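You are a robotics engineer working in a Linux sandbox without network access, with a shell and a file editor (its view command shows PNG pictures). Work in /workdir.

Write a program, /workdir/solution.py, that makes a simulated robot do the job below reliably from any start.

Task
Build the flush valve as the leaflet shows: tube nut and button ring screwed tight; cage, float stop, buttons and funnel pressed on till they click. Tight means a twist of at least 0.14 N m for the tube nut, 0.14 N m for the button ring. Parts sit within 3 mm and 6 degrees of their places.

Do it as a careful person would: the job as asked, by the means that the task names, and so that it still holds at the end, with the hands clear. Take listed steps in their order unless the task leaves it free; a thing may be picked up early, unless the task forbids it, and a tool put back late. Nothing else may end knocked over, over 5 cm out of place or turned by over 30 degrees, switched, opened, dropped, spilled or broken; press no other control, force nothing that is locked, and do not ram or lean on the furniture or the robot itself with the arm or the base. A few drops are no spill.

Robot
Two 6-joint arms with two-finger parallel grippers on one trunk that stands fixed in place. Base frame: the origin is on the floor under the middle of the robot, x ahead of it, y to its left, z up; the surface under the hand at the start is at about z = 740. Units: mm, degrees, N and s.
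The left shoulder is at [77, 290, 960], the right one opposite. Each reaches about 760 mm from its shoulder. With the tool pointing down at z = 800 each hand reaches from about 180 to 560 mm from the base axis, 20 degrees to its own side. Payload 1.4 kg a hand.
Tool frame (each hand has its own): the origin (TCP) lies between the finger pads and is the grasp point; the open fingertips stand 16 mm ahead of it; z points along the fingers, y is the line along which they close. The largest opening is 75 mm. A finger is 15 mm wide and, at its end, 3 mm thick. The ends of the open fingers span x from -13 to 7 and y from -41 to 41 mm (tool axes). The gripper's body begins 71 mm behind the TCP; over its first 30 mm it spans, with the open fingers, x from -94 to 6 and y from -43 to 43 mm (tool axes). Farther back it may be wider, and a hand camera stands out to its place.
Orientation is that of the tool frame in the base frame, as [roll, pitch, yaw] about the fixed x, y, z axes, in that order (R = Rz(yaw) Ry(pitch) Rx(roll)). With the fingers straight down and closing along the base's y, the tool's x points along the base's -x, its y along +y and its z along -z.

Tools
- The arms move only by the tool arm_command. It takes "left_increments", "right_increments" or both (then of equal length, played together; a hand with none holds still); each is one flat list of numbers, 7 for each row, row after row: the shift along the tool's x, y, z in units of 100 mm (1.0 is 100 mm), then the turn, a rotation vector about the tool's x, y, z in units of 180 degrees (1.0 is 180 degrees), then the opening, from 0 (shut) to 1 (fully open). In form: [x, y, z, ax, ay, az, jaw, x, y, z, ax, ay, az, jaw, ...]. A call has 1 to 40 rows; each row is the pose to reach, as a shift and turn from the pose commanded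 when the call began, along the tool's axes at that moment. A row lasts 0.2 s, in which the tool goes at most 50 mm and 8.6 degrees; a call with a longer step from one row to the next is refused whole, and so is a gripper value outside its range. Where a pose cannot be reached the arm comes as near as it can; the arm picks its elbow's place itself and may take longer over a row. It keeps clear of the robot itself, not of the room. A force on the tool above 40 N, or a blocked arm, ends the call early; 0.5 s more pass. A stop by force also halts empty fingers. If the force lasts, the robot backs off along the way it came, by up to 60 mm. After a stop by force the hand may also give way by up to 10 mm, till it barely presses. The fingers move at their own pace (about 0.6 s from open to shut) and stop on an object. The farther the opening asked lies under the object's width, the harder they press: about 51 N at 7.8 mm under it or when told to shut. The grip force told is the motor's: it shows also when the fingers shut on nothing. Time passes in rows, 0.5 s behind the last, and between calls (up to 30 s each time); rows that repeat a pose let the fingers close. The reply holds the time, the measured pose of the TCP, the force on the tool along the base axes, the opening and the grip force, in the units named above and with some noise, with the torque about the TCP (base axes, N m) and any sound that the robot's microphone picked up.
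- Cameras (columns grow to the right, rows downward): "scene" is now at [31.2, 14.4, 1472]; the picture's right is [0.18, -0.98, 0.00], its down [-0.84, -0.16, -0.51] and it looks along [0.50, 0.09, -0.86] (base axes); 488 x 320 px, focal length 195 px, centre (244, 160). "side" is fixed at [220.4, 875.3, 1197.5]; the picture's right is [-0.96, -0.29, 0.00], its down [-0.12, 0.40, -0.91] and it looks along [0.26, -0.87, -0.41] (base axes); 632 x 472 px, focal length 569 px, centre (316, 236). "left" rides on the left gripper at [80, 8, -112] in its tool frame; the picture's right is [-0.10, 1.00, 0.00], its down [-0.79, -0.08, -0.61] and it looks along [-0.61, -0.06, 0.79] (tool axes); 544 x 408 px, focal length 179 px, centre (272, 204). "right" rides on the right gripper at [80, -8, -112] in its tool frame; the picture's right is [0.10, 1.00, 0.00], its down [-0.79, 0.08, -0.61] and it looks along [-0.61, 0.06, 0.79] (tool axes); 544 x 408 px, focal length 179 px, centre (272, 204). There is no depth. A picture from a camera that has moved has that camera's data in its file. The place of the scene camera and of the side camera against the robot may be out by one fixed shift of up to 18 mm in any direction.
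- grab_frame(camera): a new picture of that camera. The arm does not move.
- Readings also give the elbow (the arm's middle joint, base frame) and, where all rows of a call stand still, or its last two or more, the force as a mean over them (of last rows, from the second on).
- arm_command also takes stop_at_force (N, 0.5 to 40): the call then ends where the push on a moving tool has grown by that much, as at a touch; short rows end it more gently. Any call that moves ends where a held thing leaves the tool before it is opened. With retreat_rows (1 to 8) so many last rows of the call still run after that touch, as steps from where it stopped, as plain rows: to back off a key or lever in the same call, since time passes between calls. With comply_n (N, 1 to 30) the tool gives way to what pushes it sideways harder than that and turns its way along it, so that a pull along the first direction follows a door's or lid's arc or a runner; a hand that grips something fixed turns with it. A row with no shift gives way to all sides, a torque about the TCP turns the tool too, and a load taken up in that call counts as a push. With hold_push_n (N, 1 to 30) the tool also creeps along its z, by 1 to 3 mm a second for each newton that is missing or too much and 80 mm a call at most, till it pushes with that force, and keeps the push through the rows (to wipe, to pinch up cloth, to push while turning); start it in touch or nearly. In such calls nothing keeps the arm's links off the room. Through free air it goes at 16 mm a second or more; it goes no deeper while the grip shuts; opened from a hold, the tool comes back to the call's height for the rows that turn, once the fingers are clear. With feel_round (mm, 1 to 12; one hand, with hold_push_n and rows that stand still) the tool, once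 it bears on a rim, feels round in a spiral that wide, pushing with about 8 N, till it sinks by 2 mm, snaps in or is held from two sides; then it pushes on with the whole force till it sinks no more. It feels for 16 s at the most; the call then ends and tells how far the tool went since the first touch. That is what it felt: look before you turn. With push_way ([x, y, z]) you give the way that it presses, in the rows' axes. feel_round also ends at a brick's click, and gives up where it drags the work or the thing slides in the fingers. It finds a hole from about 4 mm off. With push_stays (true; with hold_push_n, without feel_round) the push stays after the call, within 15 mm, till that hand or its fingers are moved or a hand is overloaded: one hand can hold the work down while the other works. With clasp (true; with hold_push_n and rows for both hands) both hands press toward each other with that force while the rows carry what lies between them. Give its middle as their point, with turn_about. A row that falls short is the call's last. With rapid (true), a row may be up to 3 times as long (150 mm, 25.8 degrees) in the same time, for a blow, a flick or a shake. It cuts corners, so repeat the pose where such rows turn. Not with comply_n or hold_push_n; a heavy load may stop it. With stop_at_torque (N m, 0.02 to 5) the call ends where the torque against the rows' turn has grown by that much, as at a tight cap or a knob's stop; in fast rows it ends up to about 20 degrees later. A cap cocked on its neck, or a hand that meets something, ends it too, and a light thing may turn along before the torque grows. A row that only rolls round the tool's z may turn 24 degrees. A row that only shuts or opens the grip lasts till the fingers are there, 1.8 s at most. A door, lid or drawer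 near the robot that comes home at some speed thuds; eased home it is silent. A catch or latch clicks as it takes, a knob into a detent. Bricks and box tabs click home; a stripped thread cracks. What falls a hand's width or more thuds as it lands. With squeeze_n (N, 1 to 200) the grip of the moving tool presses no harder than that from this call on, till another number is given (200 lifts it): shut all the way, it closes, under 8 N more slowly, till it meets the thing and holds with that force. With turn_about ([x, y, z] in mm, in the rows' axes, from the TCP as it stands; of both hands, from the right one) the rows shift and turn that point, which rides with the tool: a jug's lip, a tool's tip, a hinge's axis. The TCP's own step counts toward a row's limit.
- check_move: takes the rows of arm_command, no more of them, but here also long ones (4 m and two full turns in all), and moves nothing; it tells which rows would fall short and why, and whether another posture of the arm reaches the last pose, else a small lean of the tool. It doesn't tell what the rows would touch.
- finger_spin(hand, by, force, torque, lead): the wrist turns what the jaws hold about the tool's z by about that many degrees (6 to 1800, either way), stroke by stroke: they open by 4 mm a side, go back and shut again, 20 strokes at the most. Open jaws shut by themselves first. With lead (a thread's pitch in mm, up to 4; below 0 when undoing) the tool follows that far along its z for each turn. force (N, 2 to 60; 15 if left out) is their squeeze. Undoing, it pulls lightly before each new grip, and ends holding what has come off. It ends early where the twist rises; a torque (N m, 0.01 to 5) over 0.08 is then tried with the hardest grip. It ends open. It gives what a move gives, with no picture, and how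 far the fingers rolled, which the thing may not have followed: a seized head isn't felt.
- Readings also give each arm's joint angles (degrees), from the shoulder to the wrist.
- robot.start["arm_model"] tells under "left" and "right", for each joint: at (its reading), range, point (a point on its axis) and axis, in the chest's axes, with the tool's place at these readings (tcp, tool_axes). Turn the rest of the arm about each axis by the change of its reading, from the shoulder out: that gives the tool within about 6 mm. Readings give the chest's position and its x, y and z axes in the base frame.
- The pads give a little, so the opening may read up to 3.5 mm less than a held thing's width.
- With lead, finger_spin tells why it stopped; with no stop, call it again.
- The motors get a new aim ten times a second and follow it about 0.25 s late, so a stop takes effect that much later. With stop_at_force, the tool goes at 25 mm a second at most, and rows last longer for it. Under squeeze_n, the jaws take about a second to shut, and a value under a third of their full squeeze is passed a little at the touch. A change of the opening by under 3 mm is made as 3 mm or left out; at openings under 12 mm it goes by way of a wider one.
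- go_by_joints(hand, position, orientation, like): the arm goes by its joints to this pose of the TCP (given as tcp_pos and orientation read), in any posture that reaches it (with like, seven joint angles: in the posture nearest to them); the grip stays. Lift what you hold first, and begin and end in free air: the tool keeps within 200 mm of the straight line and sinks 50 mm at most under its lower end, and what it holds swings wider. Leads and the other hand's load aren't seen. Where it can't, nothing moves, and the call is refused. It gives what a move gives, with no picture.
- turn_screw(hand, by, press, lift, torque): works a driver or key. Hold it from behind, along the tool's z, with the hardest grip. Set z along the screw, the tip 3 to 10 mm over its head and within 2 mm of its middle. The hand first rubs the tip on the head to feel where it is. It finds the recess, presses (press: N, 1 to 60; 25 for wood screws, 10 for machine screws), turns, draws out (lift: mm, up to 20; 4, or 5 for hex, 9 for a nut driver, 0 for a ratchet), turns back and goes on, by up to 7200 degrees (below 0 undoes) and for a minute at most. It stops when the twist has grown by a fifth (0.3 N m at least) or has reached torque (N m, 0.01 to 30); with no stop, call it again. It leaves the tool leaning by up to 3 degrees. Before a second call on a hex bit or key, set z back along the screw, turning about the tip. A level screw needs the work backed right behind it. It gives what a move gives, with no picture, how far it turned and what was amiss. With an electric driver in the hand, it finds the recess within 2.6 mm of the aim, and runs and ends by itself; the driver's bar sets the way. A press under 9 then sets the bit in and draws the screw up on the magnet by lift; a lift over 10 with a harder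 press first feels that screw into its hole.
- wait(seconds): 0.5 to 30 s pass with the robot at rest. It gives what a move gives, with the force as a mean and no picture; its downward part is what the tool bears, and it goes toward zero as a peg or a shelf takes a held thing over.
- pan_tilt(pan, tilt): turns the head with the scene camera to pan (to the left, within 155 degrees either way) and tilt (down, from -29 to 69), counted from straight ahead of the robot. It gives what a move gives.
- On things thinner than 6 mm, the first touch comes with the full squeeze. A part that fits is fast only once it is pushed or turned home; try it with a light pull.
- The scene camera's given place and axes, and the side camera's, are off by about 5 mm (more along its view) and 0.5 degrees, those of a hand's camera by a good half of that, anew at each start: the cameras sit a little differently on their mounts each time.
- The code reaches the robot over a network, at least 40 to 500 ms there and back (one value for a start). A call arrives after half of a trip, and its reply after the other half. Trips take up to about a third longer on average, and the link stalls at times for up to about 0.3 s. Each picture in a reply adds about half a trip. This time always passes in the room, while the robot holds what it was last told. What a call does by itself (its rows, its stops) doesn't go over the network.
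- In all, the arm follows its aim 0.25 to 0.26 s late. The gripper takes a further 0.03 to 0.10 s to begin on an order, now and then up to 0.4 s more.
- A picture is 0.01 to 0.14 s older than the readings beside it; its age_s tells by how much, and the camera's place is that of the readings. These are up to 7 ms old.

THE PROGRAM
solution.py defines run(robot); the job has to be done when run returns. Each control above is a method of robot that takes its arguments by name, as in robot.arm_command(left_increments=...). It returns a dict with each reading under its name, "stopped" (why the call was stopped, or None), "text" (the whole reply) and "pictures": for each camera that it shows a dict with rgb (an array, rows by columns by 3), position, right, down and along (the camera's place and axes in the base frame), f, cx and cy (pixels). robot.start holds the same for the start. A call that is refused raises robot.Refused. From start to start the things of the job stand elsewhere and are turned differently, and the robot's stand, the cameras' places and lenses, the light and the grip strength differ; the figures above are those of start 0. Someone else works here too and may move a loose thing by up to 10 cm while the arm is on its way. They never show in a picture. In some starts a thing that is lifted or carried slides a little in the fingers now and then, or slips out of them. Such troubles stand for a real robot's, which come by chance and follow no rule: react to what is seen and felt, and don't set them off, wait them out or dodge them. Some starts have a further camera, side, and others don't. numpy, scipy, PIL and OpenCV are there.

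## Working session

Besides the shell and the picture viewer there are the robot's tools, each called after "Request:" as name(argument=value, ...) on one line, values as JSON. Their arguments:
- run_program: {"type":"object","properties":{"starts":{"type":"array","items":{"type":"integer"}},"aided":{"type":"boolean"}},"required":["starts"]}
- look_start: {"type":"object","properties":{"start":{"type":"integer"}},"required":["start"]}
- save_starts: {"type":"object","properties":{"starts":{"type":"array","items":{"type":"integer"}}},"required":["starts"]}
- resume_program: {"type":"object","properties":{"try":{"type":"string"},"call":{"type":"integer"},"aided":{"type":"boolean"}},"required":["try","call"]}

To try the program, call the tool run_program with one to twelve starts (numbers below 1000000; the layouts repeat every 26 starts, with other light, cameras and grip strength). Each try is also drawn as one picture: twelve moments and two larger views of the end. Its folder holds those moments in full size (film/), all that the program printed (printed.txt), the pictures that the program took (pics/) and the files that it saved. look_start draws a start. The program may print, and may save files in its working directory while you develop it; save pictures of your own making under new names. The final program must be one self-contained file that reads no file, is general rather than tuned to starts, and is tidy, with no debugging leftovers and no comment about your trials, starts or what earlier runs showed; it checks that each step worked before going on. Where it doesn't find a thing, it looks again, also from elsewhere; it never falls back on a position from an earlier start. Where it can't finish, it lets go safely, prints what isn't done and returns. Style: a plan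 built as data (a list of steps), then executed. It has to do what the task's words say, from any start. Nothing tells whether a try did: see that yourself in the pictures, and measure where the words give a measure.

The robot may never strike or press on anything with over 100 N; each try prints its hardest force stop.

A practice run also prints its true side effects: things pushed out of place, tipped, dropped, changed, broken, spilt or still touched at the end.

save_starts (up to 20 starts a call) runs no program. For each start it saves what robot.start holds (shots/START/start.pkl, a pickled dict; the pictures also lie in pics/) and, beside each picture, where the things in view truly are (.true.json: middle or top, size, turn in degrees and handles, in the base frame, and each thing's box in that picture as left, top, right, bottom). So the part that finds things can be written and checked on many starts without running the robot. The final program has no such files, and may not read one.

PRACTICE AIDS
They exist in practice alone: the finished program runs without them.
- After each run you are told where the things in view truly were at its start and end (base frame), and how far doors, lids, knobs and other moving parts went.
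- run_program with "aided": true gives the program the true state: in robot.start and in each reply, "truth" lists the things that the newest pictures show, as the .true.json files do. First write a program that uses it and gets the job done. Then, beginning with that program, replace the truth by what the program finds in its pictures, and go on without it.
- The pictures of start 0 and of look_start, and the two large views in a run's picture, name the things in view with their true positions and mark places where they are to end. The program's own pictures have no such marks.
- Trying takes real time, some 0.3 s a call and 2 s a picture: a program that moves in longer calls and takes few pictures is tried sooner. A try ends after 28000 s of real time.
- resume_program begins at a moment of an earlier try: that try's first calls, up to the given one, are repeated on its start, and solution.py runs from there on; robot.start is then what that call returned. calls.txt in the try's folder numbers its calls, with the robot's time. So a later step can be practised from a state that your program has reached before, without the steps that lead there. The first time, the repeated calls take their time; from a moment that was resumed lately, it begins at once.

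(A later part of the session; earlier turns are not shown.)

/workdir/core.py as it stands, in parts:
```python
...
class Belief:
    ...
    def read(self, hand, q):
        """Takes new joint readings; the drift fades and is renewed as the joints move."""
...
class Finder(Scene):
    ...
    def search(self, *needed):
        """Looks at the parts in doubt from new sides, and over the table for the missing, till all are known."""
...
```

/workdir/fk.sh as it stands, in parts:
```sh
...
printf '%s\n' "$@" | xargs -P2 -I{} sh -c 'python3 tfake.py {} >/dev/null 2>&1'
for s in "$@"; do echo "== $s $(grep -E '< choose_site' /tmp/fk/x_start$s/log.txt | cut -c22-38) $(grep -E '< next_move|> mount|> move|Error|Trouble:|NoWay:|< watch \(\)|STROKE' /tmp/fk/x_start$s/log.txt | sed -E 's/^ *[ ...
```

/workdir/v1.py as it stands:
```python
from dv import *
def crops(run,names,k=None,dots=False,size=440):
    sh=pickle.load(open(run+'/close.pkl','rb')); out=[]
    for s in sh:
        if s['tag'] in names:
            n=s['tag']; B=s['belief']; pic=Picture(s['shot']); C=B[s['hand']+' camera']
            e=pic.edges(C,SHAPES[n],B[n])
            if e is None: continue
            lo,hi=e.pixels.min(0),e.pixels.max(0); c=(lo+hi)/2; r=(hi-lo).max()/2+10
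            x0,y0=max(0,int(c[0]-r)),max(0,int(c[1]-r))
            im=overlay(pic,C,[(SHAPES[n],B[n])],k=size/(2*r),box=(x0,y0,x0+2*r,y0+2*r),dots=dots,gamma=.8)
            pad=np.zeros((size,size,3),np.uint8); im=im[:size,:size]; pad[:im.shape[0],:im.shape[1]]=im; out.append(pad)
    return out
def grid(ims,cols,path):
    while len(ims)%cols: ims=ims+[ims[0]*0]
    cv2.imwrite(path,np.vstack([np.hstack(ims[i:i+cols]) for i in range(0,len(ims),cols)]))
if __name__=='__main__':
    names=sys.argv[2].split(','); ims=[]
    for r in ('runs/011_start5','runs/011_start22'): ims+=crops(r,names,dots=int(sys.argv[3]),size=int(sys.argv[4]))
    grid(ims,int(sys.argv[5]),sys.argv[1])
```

```bash
cd /workdir && for s in 14 7 25 22 19 8; do echo == $s; grep -E '^ *[0-9.]+ +seal T.*in hand' runs/023_start$s/log.txt | sed -E 's/.*in hand (\[[^]]*\]).*/\1/; s/ +/ /g' | head -14 | tr '\n' ' '; echo; done; grep -n -E '> (mount|pick|watch|lower|leave)' runs/023_start14/log.txt | grep -i seal | head; cat ov.py | head -40; cat t31.py
```

```text
== 14
[ 6.2 -0.2 21.6] [ 5.4 -0.2 24.8] [ 4.4 -0.2 26.5] [ 3.8 -0.2 27.5] [ 3.4 -0.2 28.1] [ 3. -0.1 28.7] 
== 7
[-1.8 0.1 20.8] [-2.1 0.3 21.1] [-1.9 0.2 20.9] [-1.9 0.2 20.9] [-1.9 0.2 20.9] [-1.9 0.2 20.9] [-1.6 0.1 20.9] [-1.7 0.2 20.8] 
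== 25
[-0.9 -0.1 22.4] [-1.1 -0.1 22.9] [-0.8 -0.2 22.2] [-0.7 -0.2 22.2] [-0.7 -0.3 20.9] [-3. -0.3 25.5] [-1.3 -0.1 23.2] [-1.4 -0.1 23.2] [-1.4 -0.1 23.2] [-1.2 -0.1 23.2] [-0.9 -0. 22.6] 
== 22
[-0.5 0. 22. ] [-0.2 -0. 21.9] [-0.2 -0. 21.6] [-0.2 -0.1 21.6] [-0.2 -0.1 21.5] [-0. -0.1 21.6] [-0. -0.1 21.4] 
== 19
[ 0.7 0.2 20.1] [ 0.4 0.2 20.2] [-2.1 -0. 21.9] [-2.3 0. 22.4] [-1.7 0. 21.2] [-1.8 0.1 21.3] [-1.1 -0.2 20. ] [-1.1 -0.2 20. ] [ 5.8 0.6 27.9] [ 5.8 0.6 27.9] 
== 8
[-0.1 -0.1 21.2] [-0.1 -0. 21.1] [-0.2 -0. 21.2] [-0.2 0. 21.2] [-0.2 0. 21.3] [-0. 0. 21.2] [-0.2 0. 21.4] 
926: 935.7 > mount seal
930: 935.7 > pick left seal G(h10 l30) 30.00
956: 967.9 > watch left seal (T(409,93,778;yaw 177 tilt 150),T(409,93,849;yaw 177 tilt 150))
973: 978.2 > lower left seal
977: 989.5 > leave left seal ()
"""ov.py run calls [dots] [size] [radius px] [focus]: crops of looks with the belief drawn in"""
from harness import *
from v1 import grid
def crop(run,n,dots=1,size=400,rad_=None,focus=None):
    d=pickle.load(open('/workdir/runs/%s/ov/%04d.pkl'%(run,n),'rb')); B=d['after']; pic=Picture(d['shot']); C=B[d['hand']+' camera']; f=focus or d['focus']
    items=[(SHAPES[k],B[k]) for k in SHAPES if k in B]
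    if f in B and rad_!=0:
        X=carry(inv(C)@B[f],SHAPES[f].middle); c=pic.project(X); r=rad_ or max(30,1.4*SHAPES[f].radius*pic.focal/X[2])
    else: c=np.array([272,204]); r=272
    x0,y0=[int(np.clip(c[i]-r,0,max(0,pic.extent[i]-2*r))) for i in (0,1)]
    im=overlay(pic,C,items,k=size/(2*r),box=(x0,y0,x0+2*r,y0+2*r),dots=dots,gamma=.8)
    pad=np.zeros((size,size,3),np.uint8); im=im[:size,:size]; pad[:im.shape[0],:im.shape[1]]=im
    cv2.putText(pad,'%d%s'%(n,d['hand'][0]),(4,18),0,.6,(0,255,255),2); return pad
if __name__=='__main__':
    a=sys.argv; ims=[crop(a[1],int(n),*[int(v) for v in a[3:6]],*a[6:]) for n in a[2].split(',')]
    size=ims[0].shape[0]; grid(ims,min(len(ims),1600//size),'/workdir/v/a.png')
from harness import *
D=[d for d in pickle.load(open('probe.pkl','rb'))]
names=['tips','body','cam','upper','fore','wrist']
def make(rx,ry,motor):
    @lru_cache(None)
    def g(hand,opening):
        a,b,c=gripper(hand,opening); w=46+ry*(75-opening)/2
        return a,Solid(*b.pieces[:-1],box(rx,(-w,w),(-82,-58))),c
    AL=(ARM_LINKS[0],ARM_LINKS[1],(3,Solid(box((-34,34),(-38,38),(-75,32)),box((0,motor),(-33,33),(-108,-38)))))
    return lambda h,q,op:[(s,links(h,q)[-1]) for s in g(h,round(op))]+[(s,links(h,q)[k]) for k,s in AL]
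def near(A,O):
    best=[]
    for i,(a,T) in enumerate(A):
        for j,(b,S) in enumerate(O):
            if norm(carry(T,a.middle)-carry(S,b.middle))>a.radius+b.radius+60: continue
            P=carry(T,a.skin); dd=b.distance(carry(inv(S),P)); k=dd.argmin(); Q=carry(S,b.skin); j2=norm(Q-P[k],axis=1).argmin()
            best.append((dd[k],names[i],carry(inv(T),P[k]).round().astype(int),names[j],carry(inv(S),Q[j2]).round().astype(int)))
    return min(best,key=lambda r:r[0])
for par,top in (([(-80,-10),0,90],0),([(-80,-10),1,90],14)):
    sol=make(*par); out=[]
    for d in D:
        if 9<d['row']<41 and 'other arm' in d['why']:
            h=d['h']; q=d['Q'][d['row']-2:d['row']].mean(0); r=near(sol(h,q,d['jaw'][h]),sol(OTHER[h],d['other'],d['jaw'][OTHER[h]]))
            out.append((r[0],h[0],round(d['jaw'][h]),*r[1:]))
    print(par,[np.percentile([r[0] for r in out if r[2]==j],[0,10,50,90,100]).round() for j in (20,45,75)])
    for r in sorted(out,key=lambda r:-r[0])[:top]: print('%.0f'%r[0],*r[1:])
for run,n in [('023_start22',372),('023_start8',444),('023_start7',802),('023_start14',672)]:
    fs=sorted(glob.glob('runs/'+run+'/ov/*.pkl')); k=np.array([int(f[-8:-4]) for f in fs]); d=pickle.load(open(fs[np.flatnonzero(k>=n)[0]],'rb')); B=d['after']
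    print(run,*near(*[sol(h,B.joints[h],d['openings'][h]) for h in SIDE]))
```

```bash
cd /workdir && sed -n 930,980p runs/023_start14/log.txt | grep -E 'look|#' | cut -c1-150 | sed -E 's/ +/ /g' | awk '{print substr($0,1,125)}' | head -50; grep -n -E '> (mount|pick|watch|lower|leave)' runs/023_start19/log.txt | grep -i seal
```

```text
 940.3 #616 arm l rows 7 429.3 159.7 929.4 F 0 0 -1 M -0.06 -0.06 0.02 jaw 50.8 0 
 941.6 #617 arm l rows 1 {'squeeze_n': 200} 429.5 159.8 929.1 F -0 0 -1 M -0.04 0.00 0.00 jaw 30.7 0 
 946.0 #618 arm l rows 16 485.3 253.7 804.4 F 1 0 0 M -0.01 0.02 0.01 jaw 30.7 0 
 947.5 #619 arm l rows 3 485.7 254.0 788.1 F -0 -0 -0 M 0.01 0.05 0.05 jaw 30.7 0 
 947.5 look l #620 foot:32 tube:54 nuut:69 seal:92 pion:61 riat:90 cage:78 siat:89 flop:88 laon:69 cpu 0.4
 950.3 #621 arm l rows 4 485.1 254.8 767.8 F 0 -1 1 M 0.02 0.06 0.05 jaw 30.7 0 
 950.3 look l #622 foot:43 nuut:66 seal:86 pion:62 riat:92 cage:74 siat:93 flop:85 laon:90 cpu 0.3
 953.8 #623 arm l rows 1 {'squeeze_n': 2.5} 484.1 254.5 766.0 F 0 0 0 M -0.01 0.01 0.04 jaw 17.8 7 
 955.5 #624 arm l rows 4 484.7 254.2 795.7 F -1 0 -1 M 0.00 -0.03 0.03 jaw 17.8 6 
 955.5 look l #625 foot:51 tube:12 nuut:62 seal:70 pion:78 riat:92 cage:45 siat:92 flop:88 laon:87 cpu 0.4
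 958.4 #626 arm r rows 4 419.7 44.0 882.2 F -1 -0 -2 M 0.07 -0.04 0.02 jaw 23.8 0 
 963.0 #627 arm r rows 17 208.1 -455.4 999.1 F 1 -3 2 M 0.13 -0.07 -0.08 jaw 23.8 0 
 967.9 #628 arm l rows 18 419.5 82.7 852.0 F 0 -0 0 M 0.08 0.05 0.01 jaw 16.8 5 
 967.9 look l #629 foot:79 tube:87 nuut:86 seal:78 pion:88 riat:88 cage:90 siat:91 flop:82 coer:66 bung:90 laon:58 smon:64 fu
 967.9 look l #630 foot:79 tube:85 nuut:83 seal:71 pion:87 riat:94 cage:91 siat:93 flop:81 coer:65 bung:89 laon:53 smon:67 fu
 971.9 #631 arm l rows 3 411.8 83.3 843.8 F 1 -1 -1 M -0.02 0.03 0.01 jaw 16.8 5 
 971.9 look l #632 foot:78 tube:86 nuut:90 seal:69 pion:86 cage:84 siat:94 coer:63 bung:85 laon:69 smon:61 fuel:78 cpu 0.6
 974.7 #633 arm l rows 3 413.1 84.3 848.2 F 4 -4 -1 M 0.07 0.02 0.13 jaw 16.8 5 
 974.7 look l #634 foot:76 tube:85 nuut:86 seal:76 pion:85 cage:83 siat:90 coer:61 bung:87 laon:48 smon:65 fuel:78 cpu 0.4
 978.2 #635 arm l rows 8 414.1 83.3 841.3 F -2 0 1 M 0.03 0.01 0.05 jaw 16.8 5 
 978.2 look l #636 foot:76 tube:83 nuut:82 seal:75 pion:86 cage:78 siat:91 coer:64 bung:88 laon:56 smon:64 fuel:76 cpu 0.3
 982.6 #637 arm l rows 13 {'stop_at_force': 15} 444.1 65.9 834.8 F -1 -0 0 M -0.01 -0.10 -0.01 jaw 17.5 5 stopped in row 13 (
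 985.9 #638 arm l rows 14 {'stop_at_force': 15} 447.5 64.5 835.7 F -0 0 0 M -0.01 -0.07 0.01 jaw 17.5 6 stopped in row 11 (le
 989.5 #639 arm l rows 15 {'stop_at_force': 15} 449.7 63.2 835.5 F -1 0 1 M 0.00 -0.07 0.01 jaw 17.5 6 stopped in row 13 (lef
 991.0 #640 arm l rows 3 449.6 63.2 835.3 F -1 0 0 M -0.01 -0.09 0.05 jaw 17.5 5 
 992.3 #641 arm l rows 1 {'squeeze_n': 200} 448.1 63.8 834.1 F 1 -1 -0 M -0.03 -0.01 0.00 jaw 27.4 0 
 994.1 #642 arm l rows 4 446.7 68.2 854.4 F -5 2 -2 M -0.04 -0.03 0.12 jaw 27.4 0 
142:  83.4 > pick left seal G(h10 l0) -45.00
833: 653.7 > mount seal
837: 653.7 > pick left seal G(h10 l-15) -90.00
866: 683.1 > watch left seal (T(312,29,778;yaw -180 tilt 165),T(312,29,849;yaw -180 tilt 165))
888: 694.2 > lower left seal
892: 704.5 > leave left seal (right)
```

```bash
cd /workdir && python3 ov.py 023_start14 622,625,629,636 1 400 50 seal && cp v/a.png v/b.png && sed -n 866,895p runs/023_start19/log.txt | grep -E 'look|#' | sed -E 's/ +/ /g' | awk '{print substr($0,1,110)}'
```

```text
 687.1 #498 arm r rows 14 367.1 -96.2 904.1 F 2 0 1 M -0.06 0.05 0.01 jaw 24.1 0 
 687.1 look l #499 foot:66 tube:81 nuut:83 seal:48 pion:90 riat:100 cage:66 siat:83 flop:85 coer:74 laon:61 sm
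 687.1 look r #501 foot:73 tube:75 nuut:73 seal:47 riat:53 cage:53 siat:94 cpu 0.2
 689.9 #502 arm l rows 4 305.2 18.3 838.4 F -4 3 0 M -0.01 -0.02 0.00 jaw 13.9 7 
 689.9 look l #504 foot:64 tube:75 nuut:82 seal:47 pion:93 cage:69 flop:90 coer:73 laon:63 smon:53 fuel:85 cpu
 689.9 look r #506 foot:73 tube:78 nuut:70 seal:70 riat:62 cage:52 siat:95 cpu 0.4
 694.2 #507 arm l rows 8 305.8 17.0 831.4 F -1 1 2 M 0.06 -0.02 -0.04 jaw 14.5 5 
 694.2 look l #508 foot:57 tube:86 nuut:79 seal:28 pion:98 cage:70 flop:93 coer:79 laon:43 smon:56 fuel:85 cpu
 694.2 look l #509 foot:51 tube:85 nuut:86 seal:50 pion:98 cage:70 flop:91 coer:78 laon:48 smon:59 fuel:87 cpu
 694.2 look r #511 foot:68 tube:75 nuut:42 seal:17 riat:75 cage:49 siat:92 cpu 0.7
 699.7 #512 arm l rows 13 {'stop_at_force': 15} 304.3 17.6 827.4 F 1 -2 1 M 0.00 0.16 -0.05 jaw 17.4 6 stopped
 702.3 #513 arm l rows 12 {'stop_at_force': 15} 301.8 19.6 828.4 F 1 -1 2 M 0.07 0.13 0.00 jaw 17.4 6 stopped 
 704.5 #514 arm l rows 12 {'stop_at_force': 15} 300.9 19.7 828.3 F 1 -0 0 M 0.06 0.16 0.03 jaw 17.4 6 stopped 
 705.7 #515 arm l rows 3 300.9 19.7 828.1 F 1 -1 1 M 0.06 0.12 0.00 jaw 17.4 6 
 706.5 #516 arm l rows 1 {'squeeze_n': 200} 301.8 19.3 825.0 F 3 -2 1 M 0.06 0.05 -0.02 jaw 27.4 0 
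 707.9 #517 arm l rows 4 302.9 17.9 845.7 F 0 0 -1 M -0.08 0.00 0.02 jaw 27.4 0 
```

View /workdir/v/b.png

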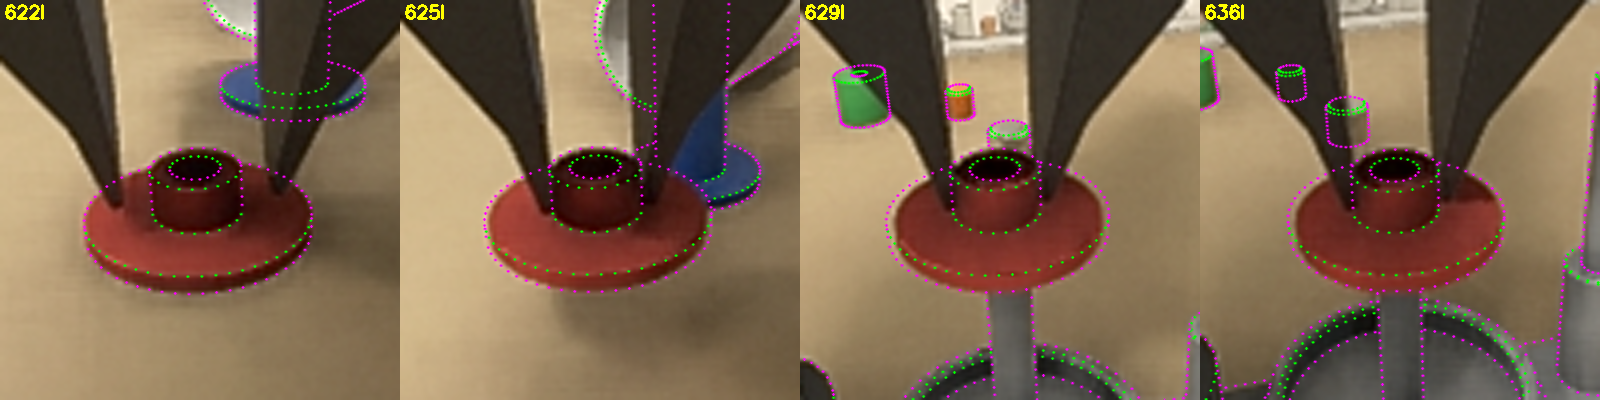

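```bash
cd /workdir && for r in 023_start7 023_start25 023_start22 023_start8 022_start24 022_start11 022_start7 022_start25; do echo == $r; awk '/> mount seal/{f=1} /> leave seal|> leave (left|right) seal/{f=0} f' runs/$r/log.txt | awk '/squeeze_n.: 2.5/{g=1} g' | grep -E '^ *[0-9.]+ +#|> lower' | sed -E 's/.*rows ([0-9]+) (\{[^}]*\})? *[-0-9.]+ [-0-9.]+ ([0-9.]+) F.*jaw ([0-9.]+) ([0-9]+) ?(stopped)?.*/z\3:\4,\5\6/; s/.*> lower.*/|/' | tr '\n' ' '; echo; done; grep -i -E 'seal' runs/023_start19/*.txt | grep -v log.txt | cut -c1-250 | head -5
```

```text
== 023_start7
z760.1:14.0,6 z788.7:14.0,7 z885.5:23.9,0 z1001.8:23.9,0 z848.6:14.0,6 z909.2:23.9,0 z840.7:14.0,6 z829.0:17.2,6 | z780.9:17.4,6 
== 023_start25
z761.6:16.6,6 z789.8:16.6,6 z851.2:16.6,6 z803.1:24.1,0 z839.4:16.6,6 z838.1:16.6,6 z839.2:16.3,6 z828.7:18.1,6 | z780.6:18.1,7 
== 023_start22
z761.3:18.6,2 z786.6:18.6,2 z876.5:24.0,0 z1001.9:24.0,0 z850.4:18.6,2 z898.2:24.0,0 z839.1:18.6,2 z829.5:18.6,2 | z780.2:18.6,2 
== 023_start8
z770.0:18.5,4 z796.0:18.5,4 z848.0:18.5,4 z902.3:24.0,0 z838.6:18.5,4 z826.9:18.5,4 | z778.7:18.5,4 
== 022_start24
z759.5:17.8,6 z789.3:17.8,6 z846.5:17.8,6 z900.9:40.5,60 z839.4:17.8,6 z836.4:17.8,6 z836.6:17.8,6 z831.2:17.8,6 z834.9:17.8,6 z836.1:17.8,6 z843.1:17.8,6 z835.9:17.8,6 z838.5:17.8,6 z839.5:17.8,6 z840.6:17.8,6 z832.6:17.8,7 z836.1:17.8,6 z841.0:17.8,6 z840.8:17.8,7 z834.2:17.8,6 z836.5:17.8,6 z840.2:17.8,6 z841.6:17.8,6 z833.5:17.8,6 z836.0:17.6,6 z839.0:17.6,6 z841.3:17.6,7 z836.3:17.6,6 z836.2:17.6,5 z854.7:17.6,6 z784.2:17.6,6 z763.8:17.8,6 z758.4:17.8,6 z758.4:17.8,6 z758.4:26.8,0 z791.6:26.8,0 z999.6:26.8,0 z997.7:40.5,59 z884.3:26.8,0 z905.2:26.8,0 z871.9:40.5,60 z887.3:26.8,0 z923.6:26.8,0 z884.8:40.5,59 z869.7:40.5,59 z888.2:26.8,0 z853.2:26.8,0 z839.0:40.5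,59 z812.5:40.5,59 z821.9:26.8,0 z815.1:40.5,59 z820.4:26.8,0 z833.8:40.5,59 z823.1:26.8,0 z816.8:40.5,60 z824.6:26.8,0 z848.1:26.8,0 z825.6:26.8,0 z811.9:26.8,0 z826.6:26.8,0 z814.1:26.8,0 z820.6:26.8,0 z818.2:26.8,0 z830.4:26.8,0 z832.3:26.8,0 z824.7:26.8,0 z834.0:26.8,0 z827.1:26.8,0 z815.2:40.5,60 z825.4:26.8,0 z809.6:26.8,0 z824.8:26.8,0 z822.1:26.8,0 z815.3:40.5,60 z823.0:26.8,0 z824.2:26.8,0 z999.5:26.8,0 z997.5:40.5,59 z825.0:26.8,0 z820.7:26.8,0 z821.7:26.8,0 z811.8:26.8,0 z822.9:26.8,0 z830.6:26.8,0 z825.1:26.8,0 z825.8:26.8,0 z825.0:26.8,0 z861.1:26.8,0 z829.6:26.8,0 z843.8:26.8,0 z826.5:26.8,0 z828.5:26.8,0 z822.0:26.8,0 z812.5:40.5,59 z822.6:26.8,0 z815.5:40.5,59 z823.6:26.8,0 z828.8:26.8,0 z825.0:26.8,0 z810.6:26.8,0 z828.4:26.8,0 z827.3:26.8,0 z813.1:26.8,0 z825.3:26.8,0 z843.1:26.8,0 z824.5:26.8,0 z840.6:26.8,0 z843.6:26.8,0 z824.3:26.8,0 z813.3:40.5,59 z828.4:26.8,0 z812.8:40.5,59 z827.9:26.8,0 z810.9:26.8,0 z997.9:26.8,0 z998.4:40.5,59 z824.8:26.8,0 z824.9:26.8,0 z824.6:26.8,0 z810.1:26.8,0 z823.1:26.8,0 z843.9:26.8,0 z827.5:26.8,0 z809.9:26.8,0 z823.9:26.8,0 z827.7:26.8,0 z813.5:26.8,0 z823.7:26.8,0 z840.8:26.8,0 z823.9:26.8,0 z827.1:26.8,0 z823.8:26.8,0 z828.8:26.8,0 z824.4:26.8,0 z844.5:26.8,0 z824.1:26.8,0 z813.5:26.8,0 z825.7:26.8,0 z808.8:26.8,0 z821.5:26.8,0 z827.6:26.8,0 z841.8:26.8,0 z824.3:26.8,0 z838.6:26.8,0 z825.5:26.8,0 z824.3:26.8,0 z826.5:26.8,0 z827.5:26.8,0 z819.5:40.3,58 z827.4:26.8,0 z997.1:26.8,0 z998.3:40.3,59 z827.0:26.8,0 z824.1:26.8,0 z824.4:26.8,0 z820.8:26.8,0 z810.3:26.8,0 z825.9:26.8,0 z824.9:26.8,0 z827.6:26.8,0 z812.4:26.8,0 z824.1:26.8,0 z812.1:26.8,0 z824.6:26.8,0 z832.2:26.8,0 z826.6:26.8,0 z843.2:26.8,0 z827.8:26.8,0 z823.4:26.8,0 z867.1:40.3,59stopped 
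== 022_start11

== 022_start7
z760.3:14.1,6 z789.5:14.1,6 z889.8:24.1,0 z999.8:24.1,0 z857.0:14.1,6 z927.2:24.1,0 z838.5:14.1,6 z839.1:14.1,6 z842.3:14.1,6 z834.7:15.1,4 z840.0:14.1,7 z838.9:14.1,6 z842.5:14.1,6 z834.6:15.0,3 z839.7:14.9,3 z844.1:14.0,6 z841.4:14.0,6 z836.1:15.6,4 z840.8:14.0,7 z843.9:14.0,6 z843.0:14.0,6 z830.9:17.0,7 | z783.2:17.3,7 
== 022_start25
z761.6:17.4,7 z792.1:17.4,7 z842.1:50.0,0 z1002.3:50.0,0 z853.2:17.4,6 z842.5:17.4,7 z839.0:17.4,7 z841.3:17.4,7 z832.0:17.4,7 | z781.9:17.4,7 
```

```bash
cd /workdir && python3 ov.py 023_start19 501,506,511,519 1 400 45 seal; cp v/a.png v/b.png; python3 ov.py 023_start19 499,504,508,518 1 400 50 seal; python3 -c "
import cv2,numpy as np
cv2.imwrite('v/b.png',np.vstack([cv2.imread('v/a.png'),cv2.imread('v/b.png')]))"; sed -n 896,904p runs/023_start19/log.txt | cut -c1-140
```

```text
 707.9   look l #518 foot:37 tube:33 nuut:37 seal:40 pion:93 riat:93 cage:67 siat:100 flop:92 coer:71 laon:68 smon:55 fuel:86 cpu 1.1
 707.9        seal T(305,28,756;yaw 146 tilt 0) moved [-2.2 -0.1 -0.5] seat off [-0.35  0.22 -0.48] tilt [-0.5 -0.4] | foot T(306,28,740;yaw
 707.9   look r #519 foot:66 tube:56 nuut:59 seal:23 riat:0 cage:54 siat:93 cpu 0.5
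 707.9        seal T(300,29,756;yaw 143 tilt 1) moved [-4.9  1.6 -0. ] seat off [-0.35  0.22 -0.48] tilt [-0.5 -0.4] | foot T(301,29,740;yaw
 707.9 < leave True cpu 1.6
 707.9 < mount None cpu 8.8
 707.9 < attempt True cpu 8.8
 707.9 == checkpoint seal call 519
 707.9 > attempt . piston
```

View /workdir/v/b.png

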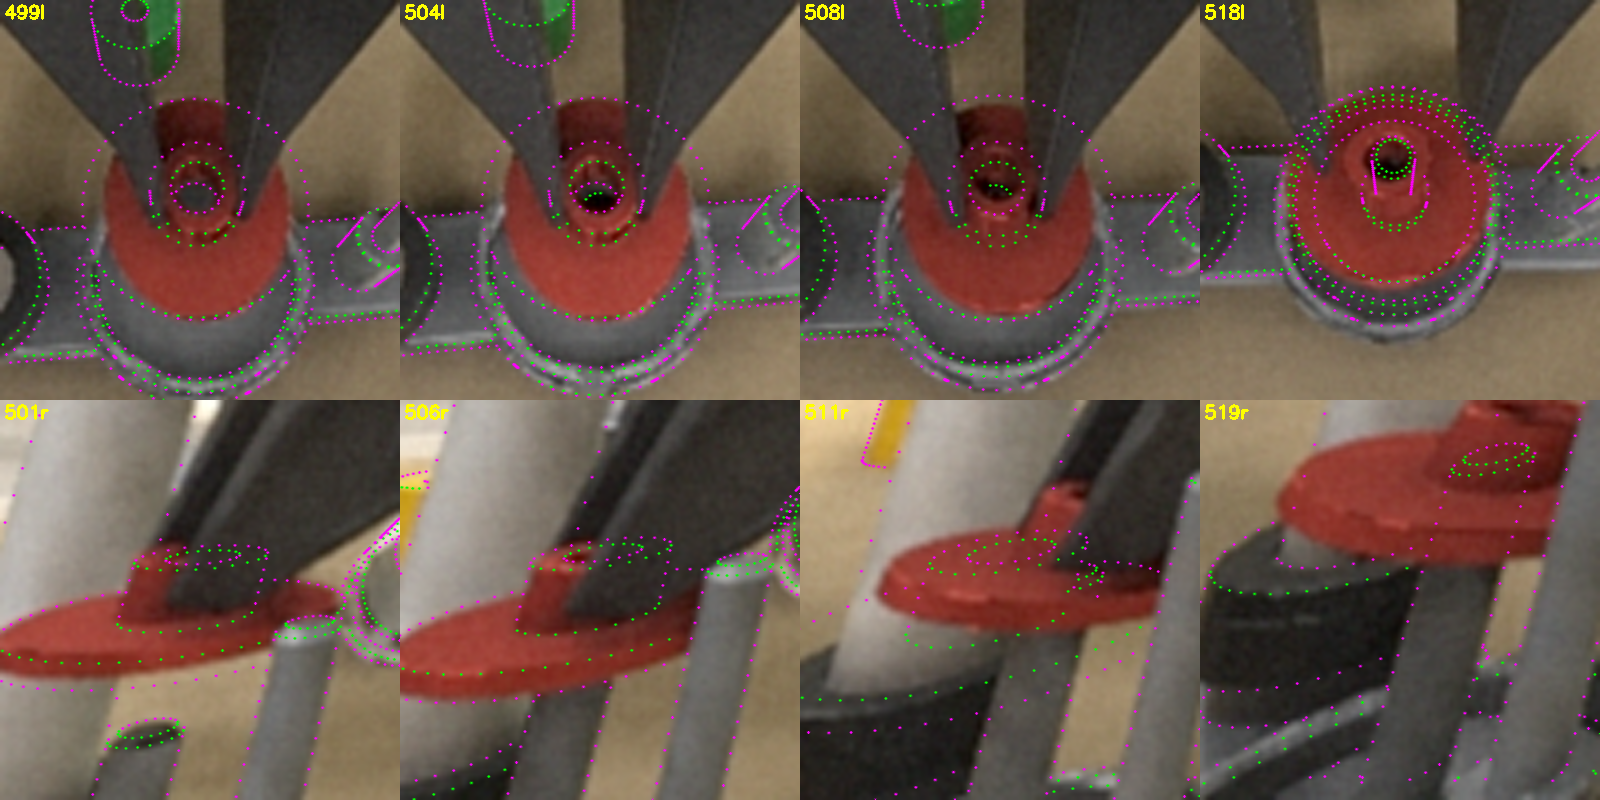

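```bash
cd /workdir && python3 - <<'E'
import re,glob,collections
D=collections.defaultdict(list)
for f in sorted(glob.glob('runs/023_*/log.txt')):
    L=open(f).read().split('\n')
    for i,l in enumerate(L):
        m=re.search(r'> leave \w+ ([a-z ]+?)( \(.*)?$',l)
        if m:
            n=m[1]; key=n[:2]+n[-2:]; r=[]
            for k in L[i+1:i+14]:
                if ' look ' in k:
                    x=re.search(key+r':(\d+)',k); r.append(x[1] if x else '-')
                if '< leave' in k: break
            D[n].append('/'.join(r))
for n,v in D.items(): print(n,*v)
E
```

```text
tube 73/73 80/73 84/73 74/89 85/90 86/66
nut -/55 -/71 -/89 100/66 92/81 -/55
seal 0 40/23 83/- 89/78 88/- 88/-
piston 89/82 87/62 81/44 91/74 88/82
ring float - 96 88 - 92/86
cage 81/72 72/43 79/72 61/78 73/67
side float 86 84 91 96/83 86/86
float stop 85/90 78/85 85/91 76/89 81/88
cover 72/74 70/48 71/59 81/72 74/61
button ring 73/70 89/79 82/63 75/64 72/72
small button 51/48 74/53 72/38 69/36 57/42
large button 75/67
funnel 89/90
```

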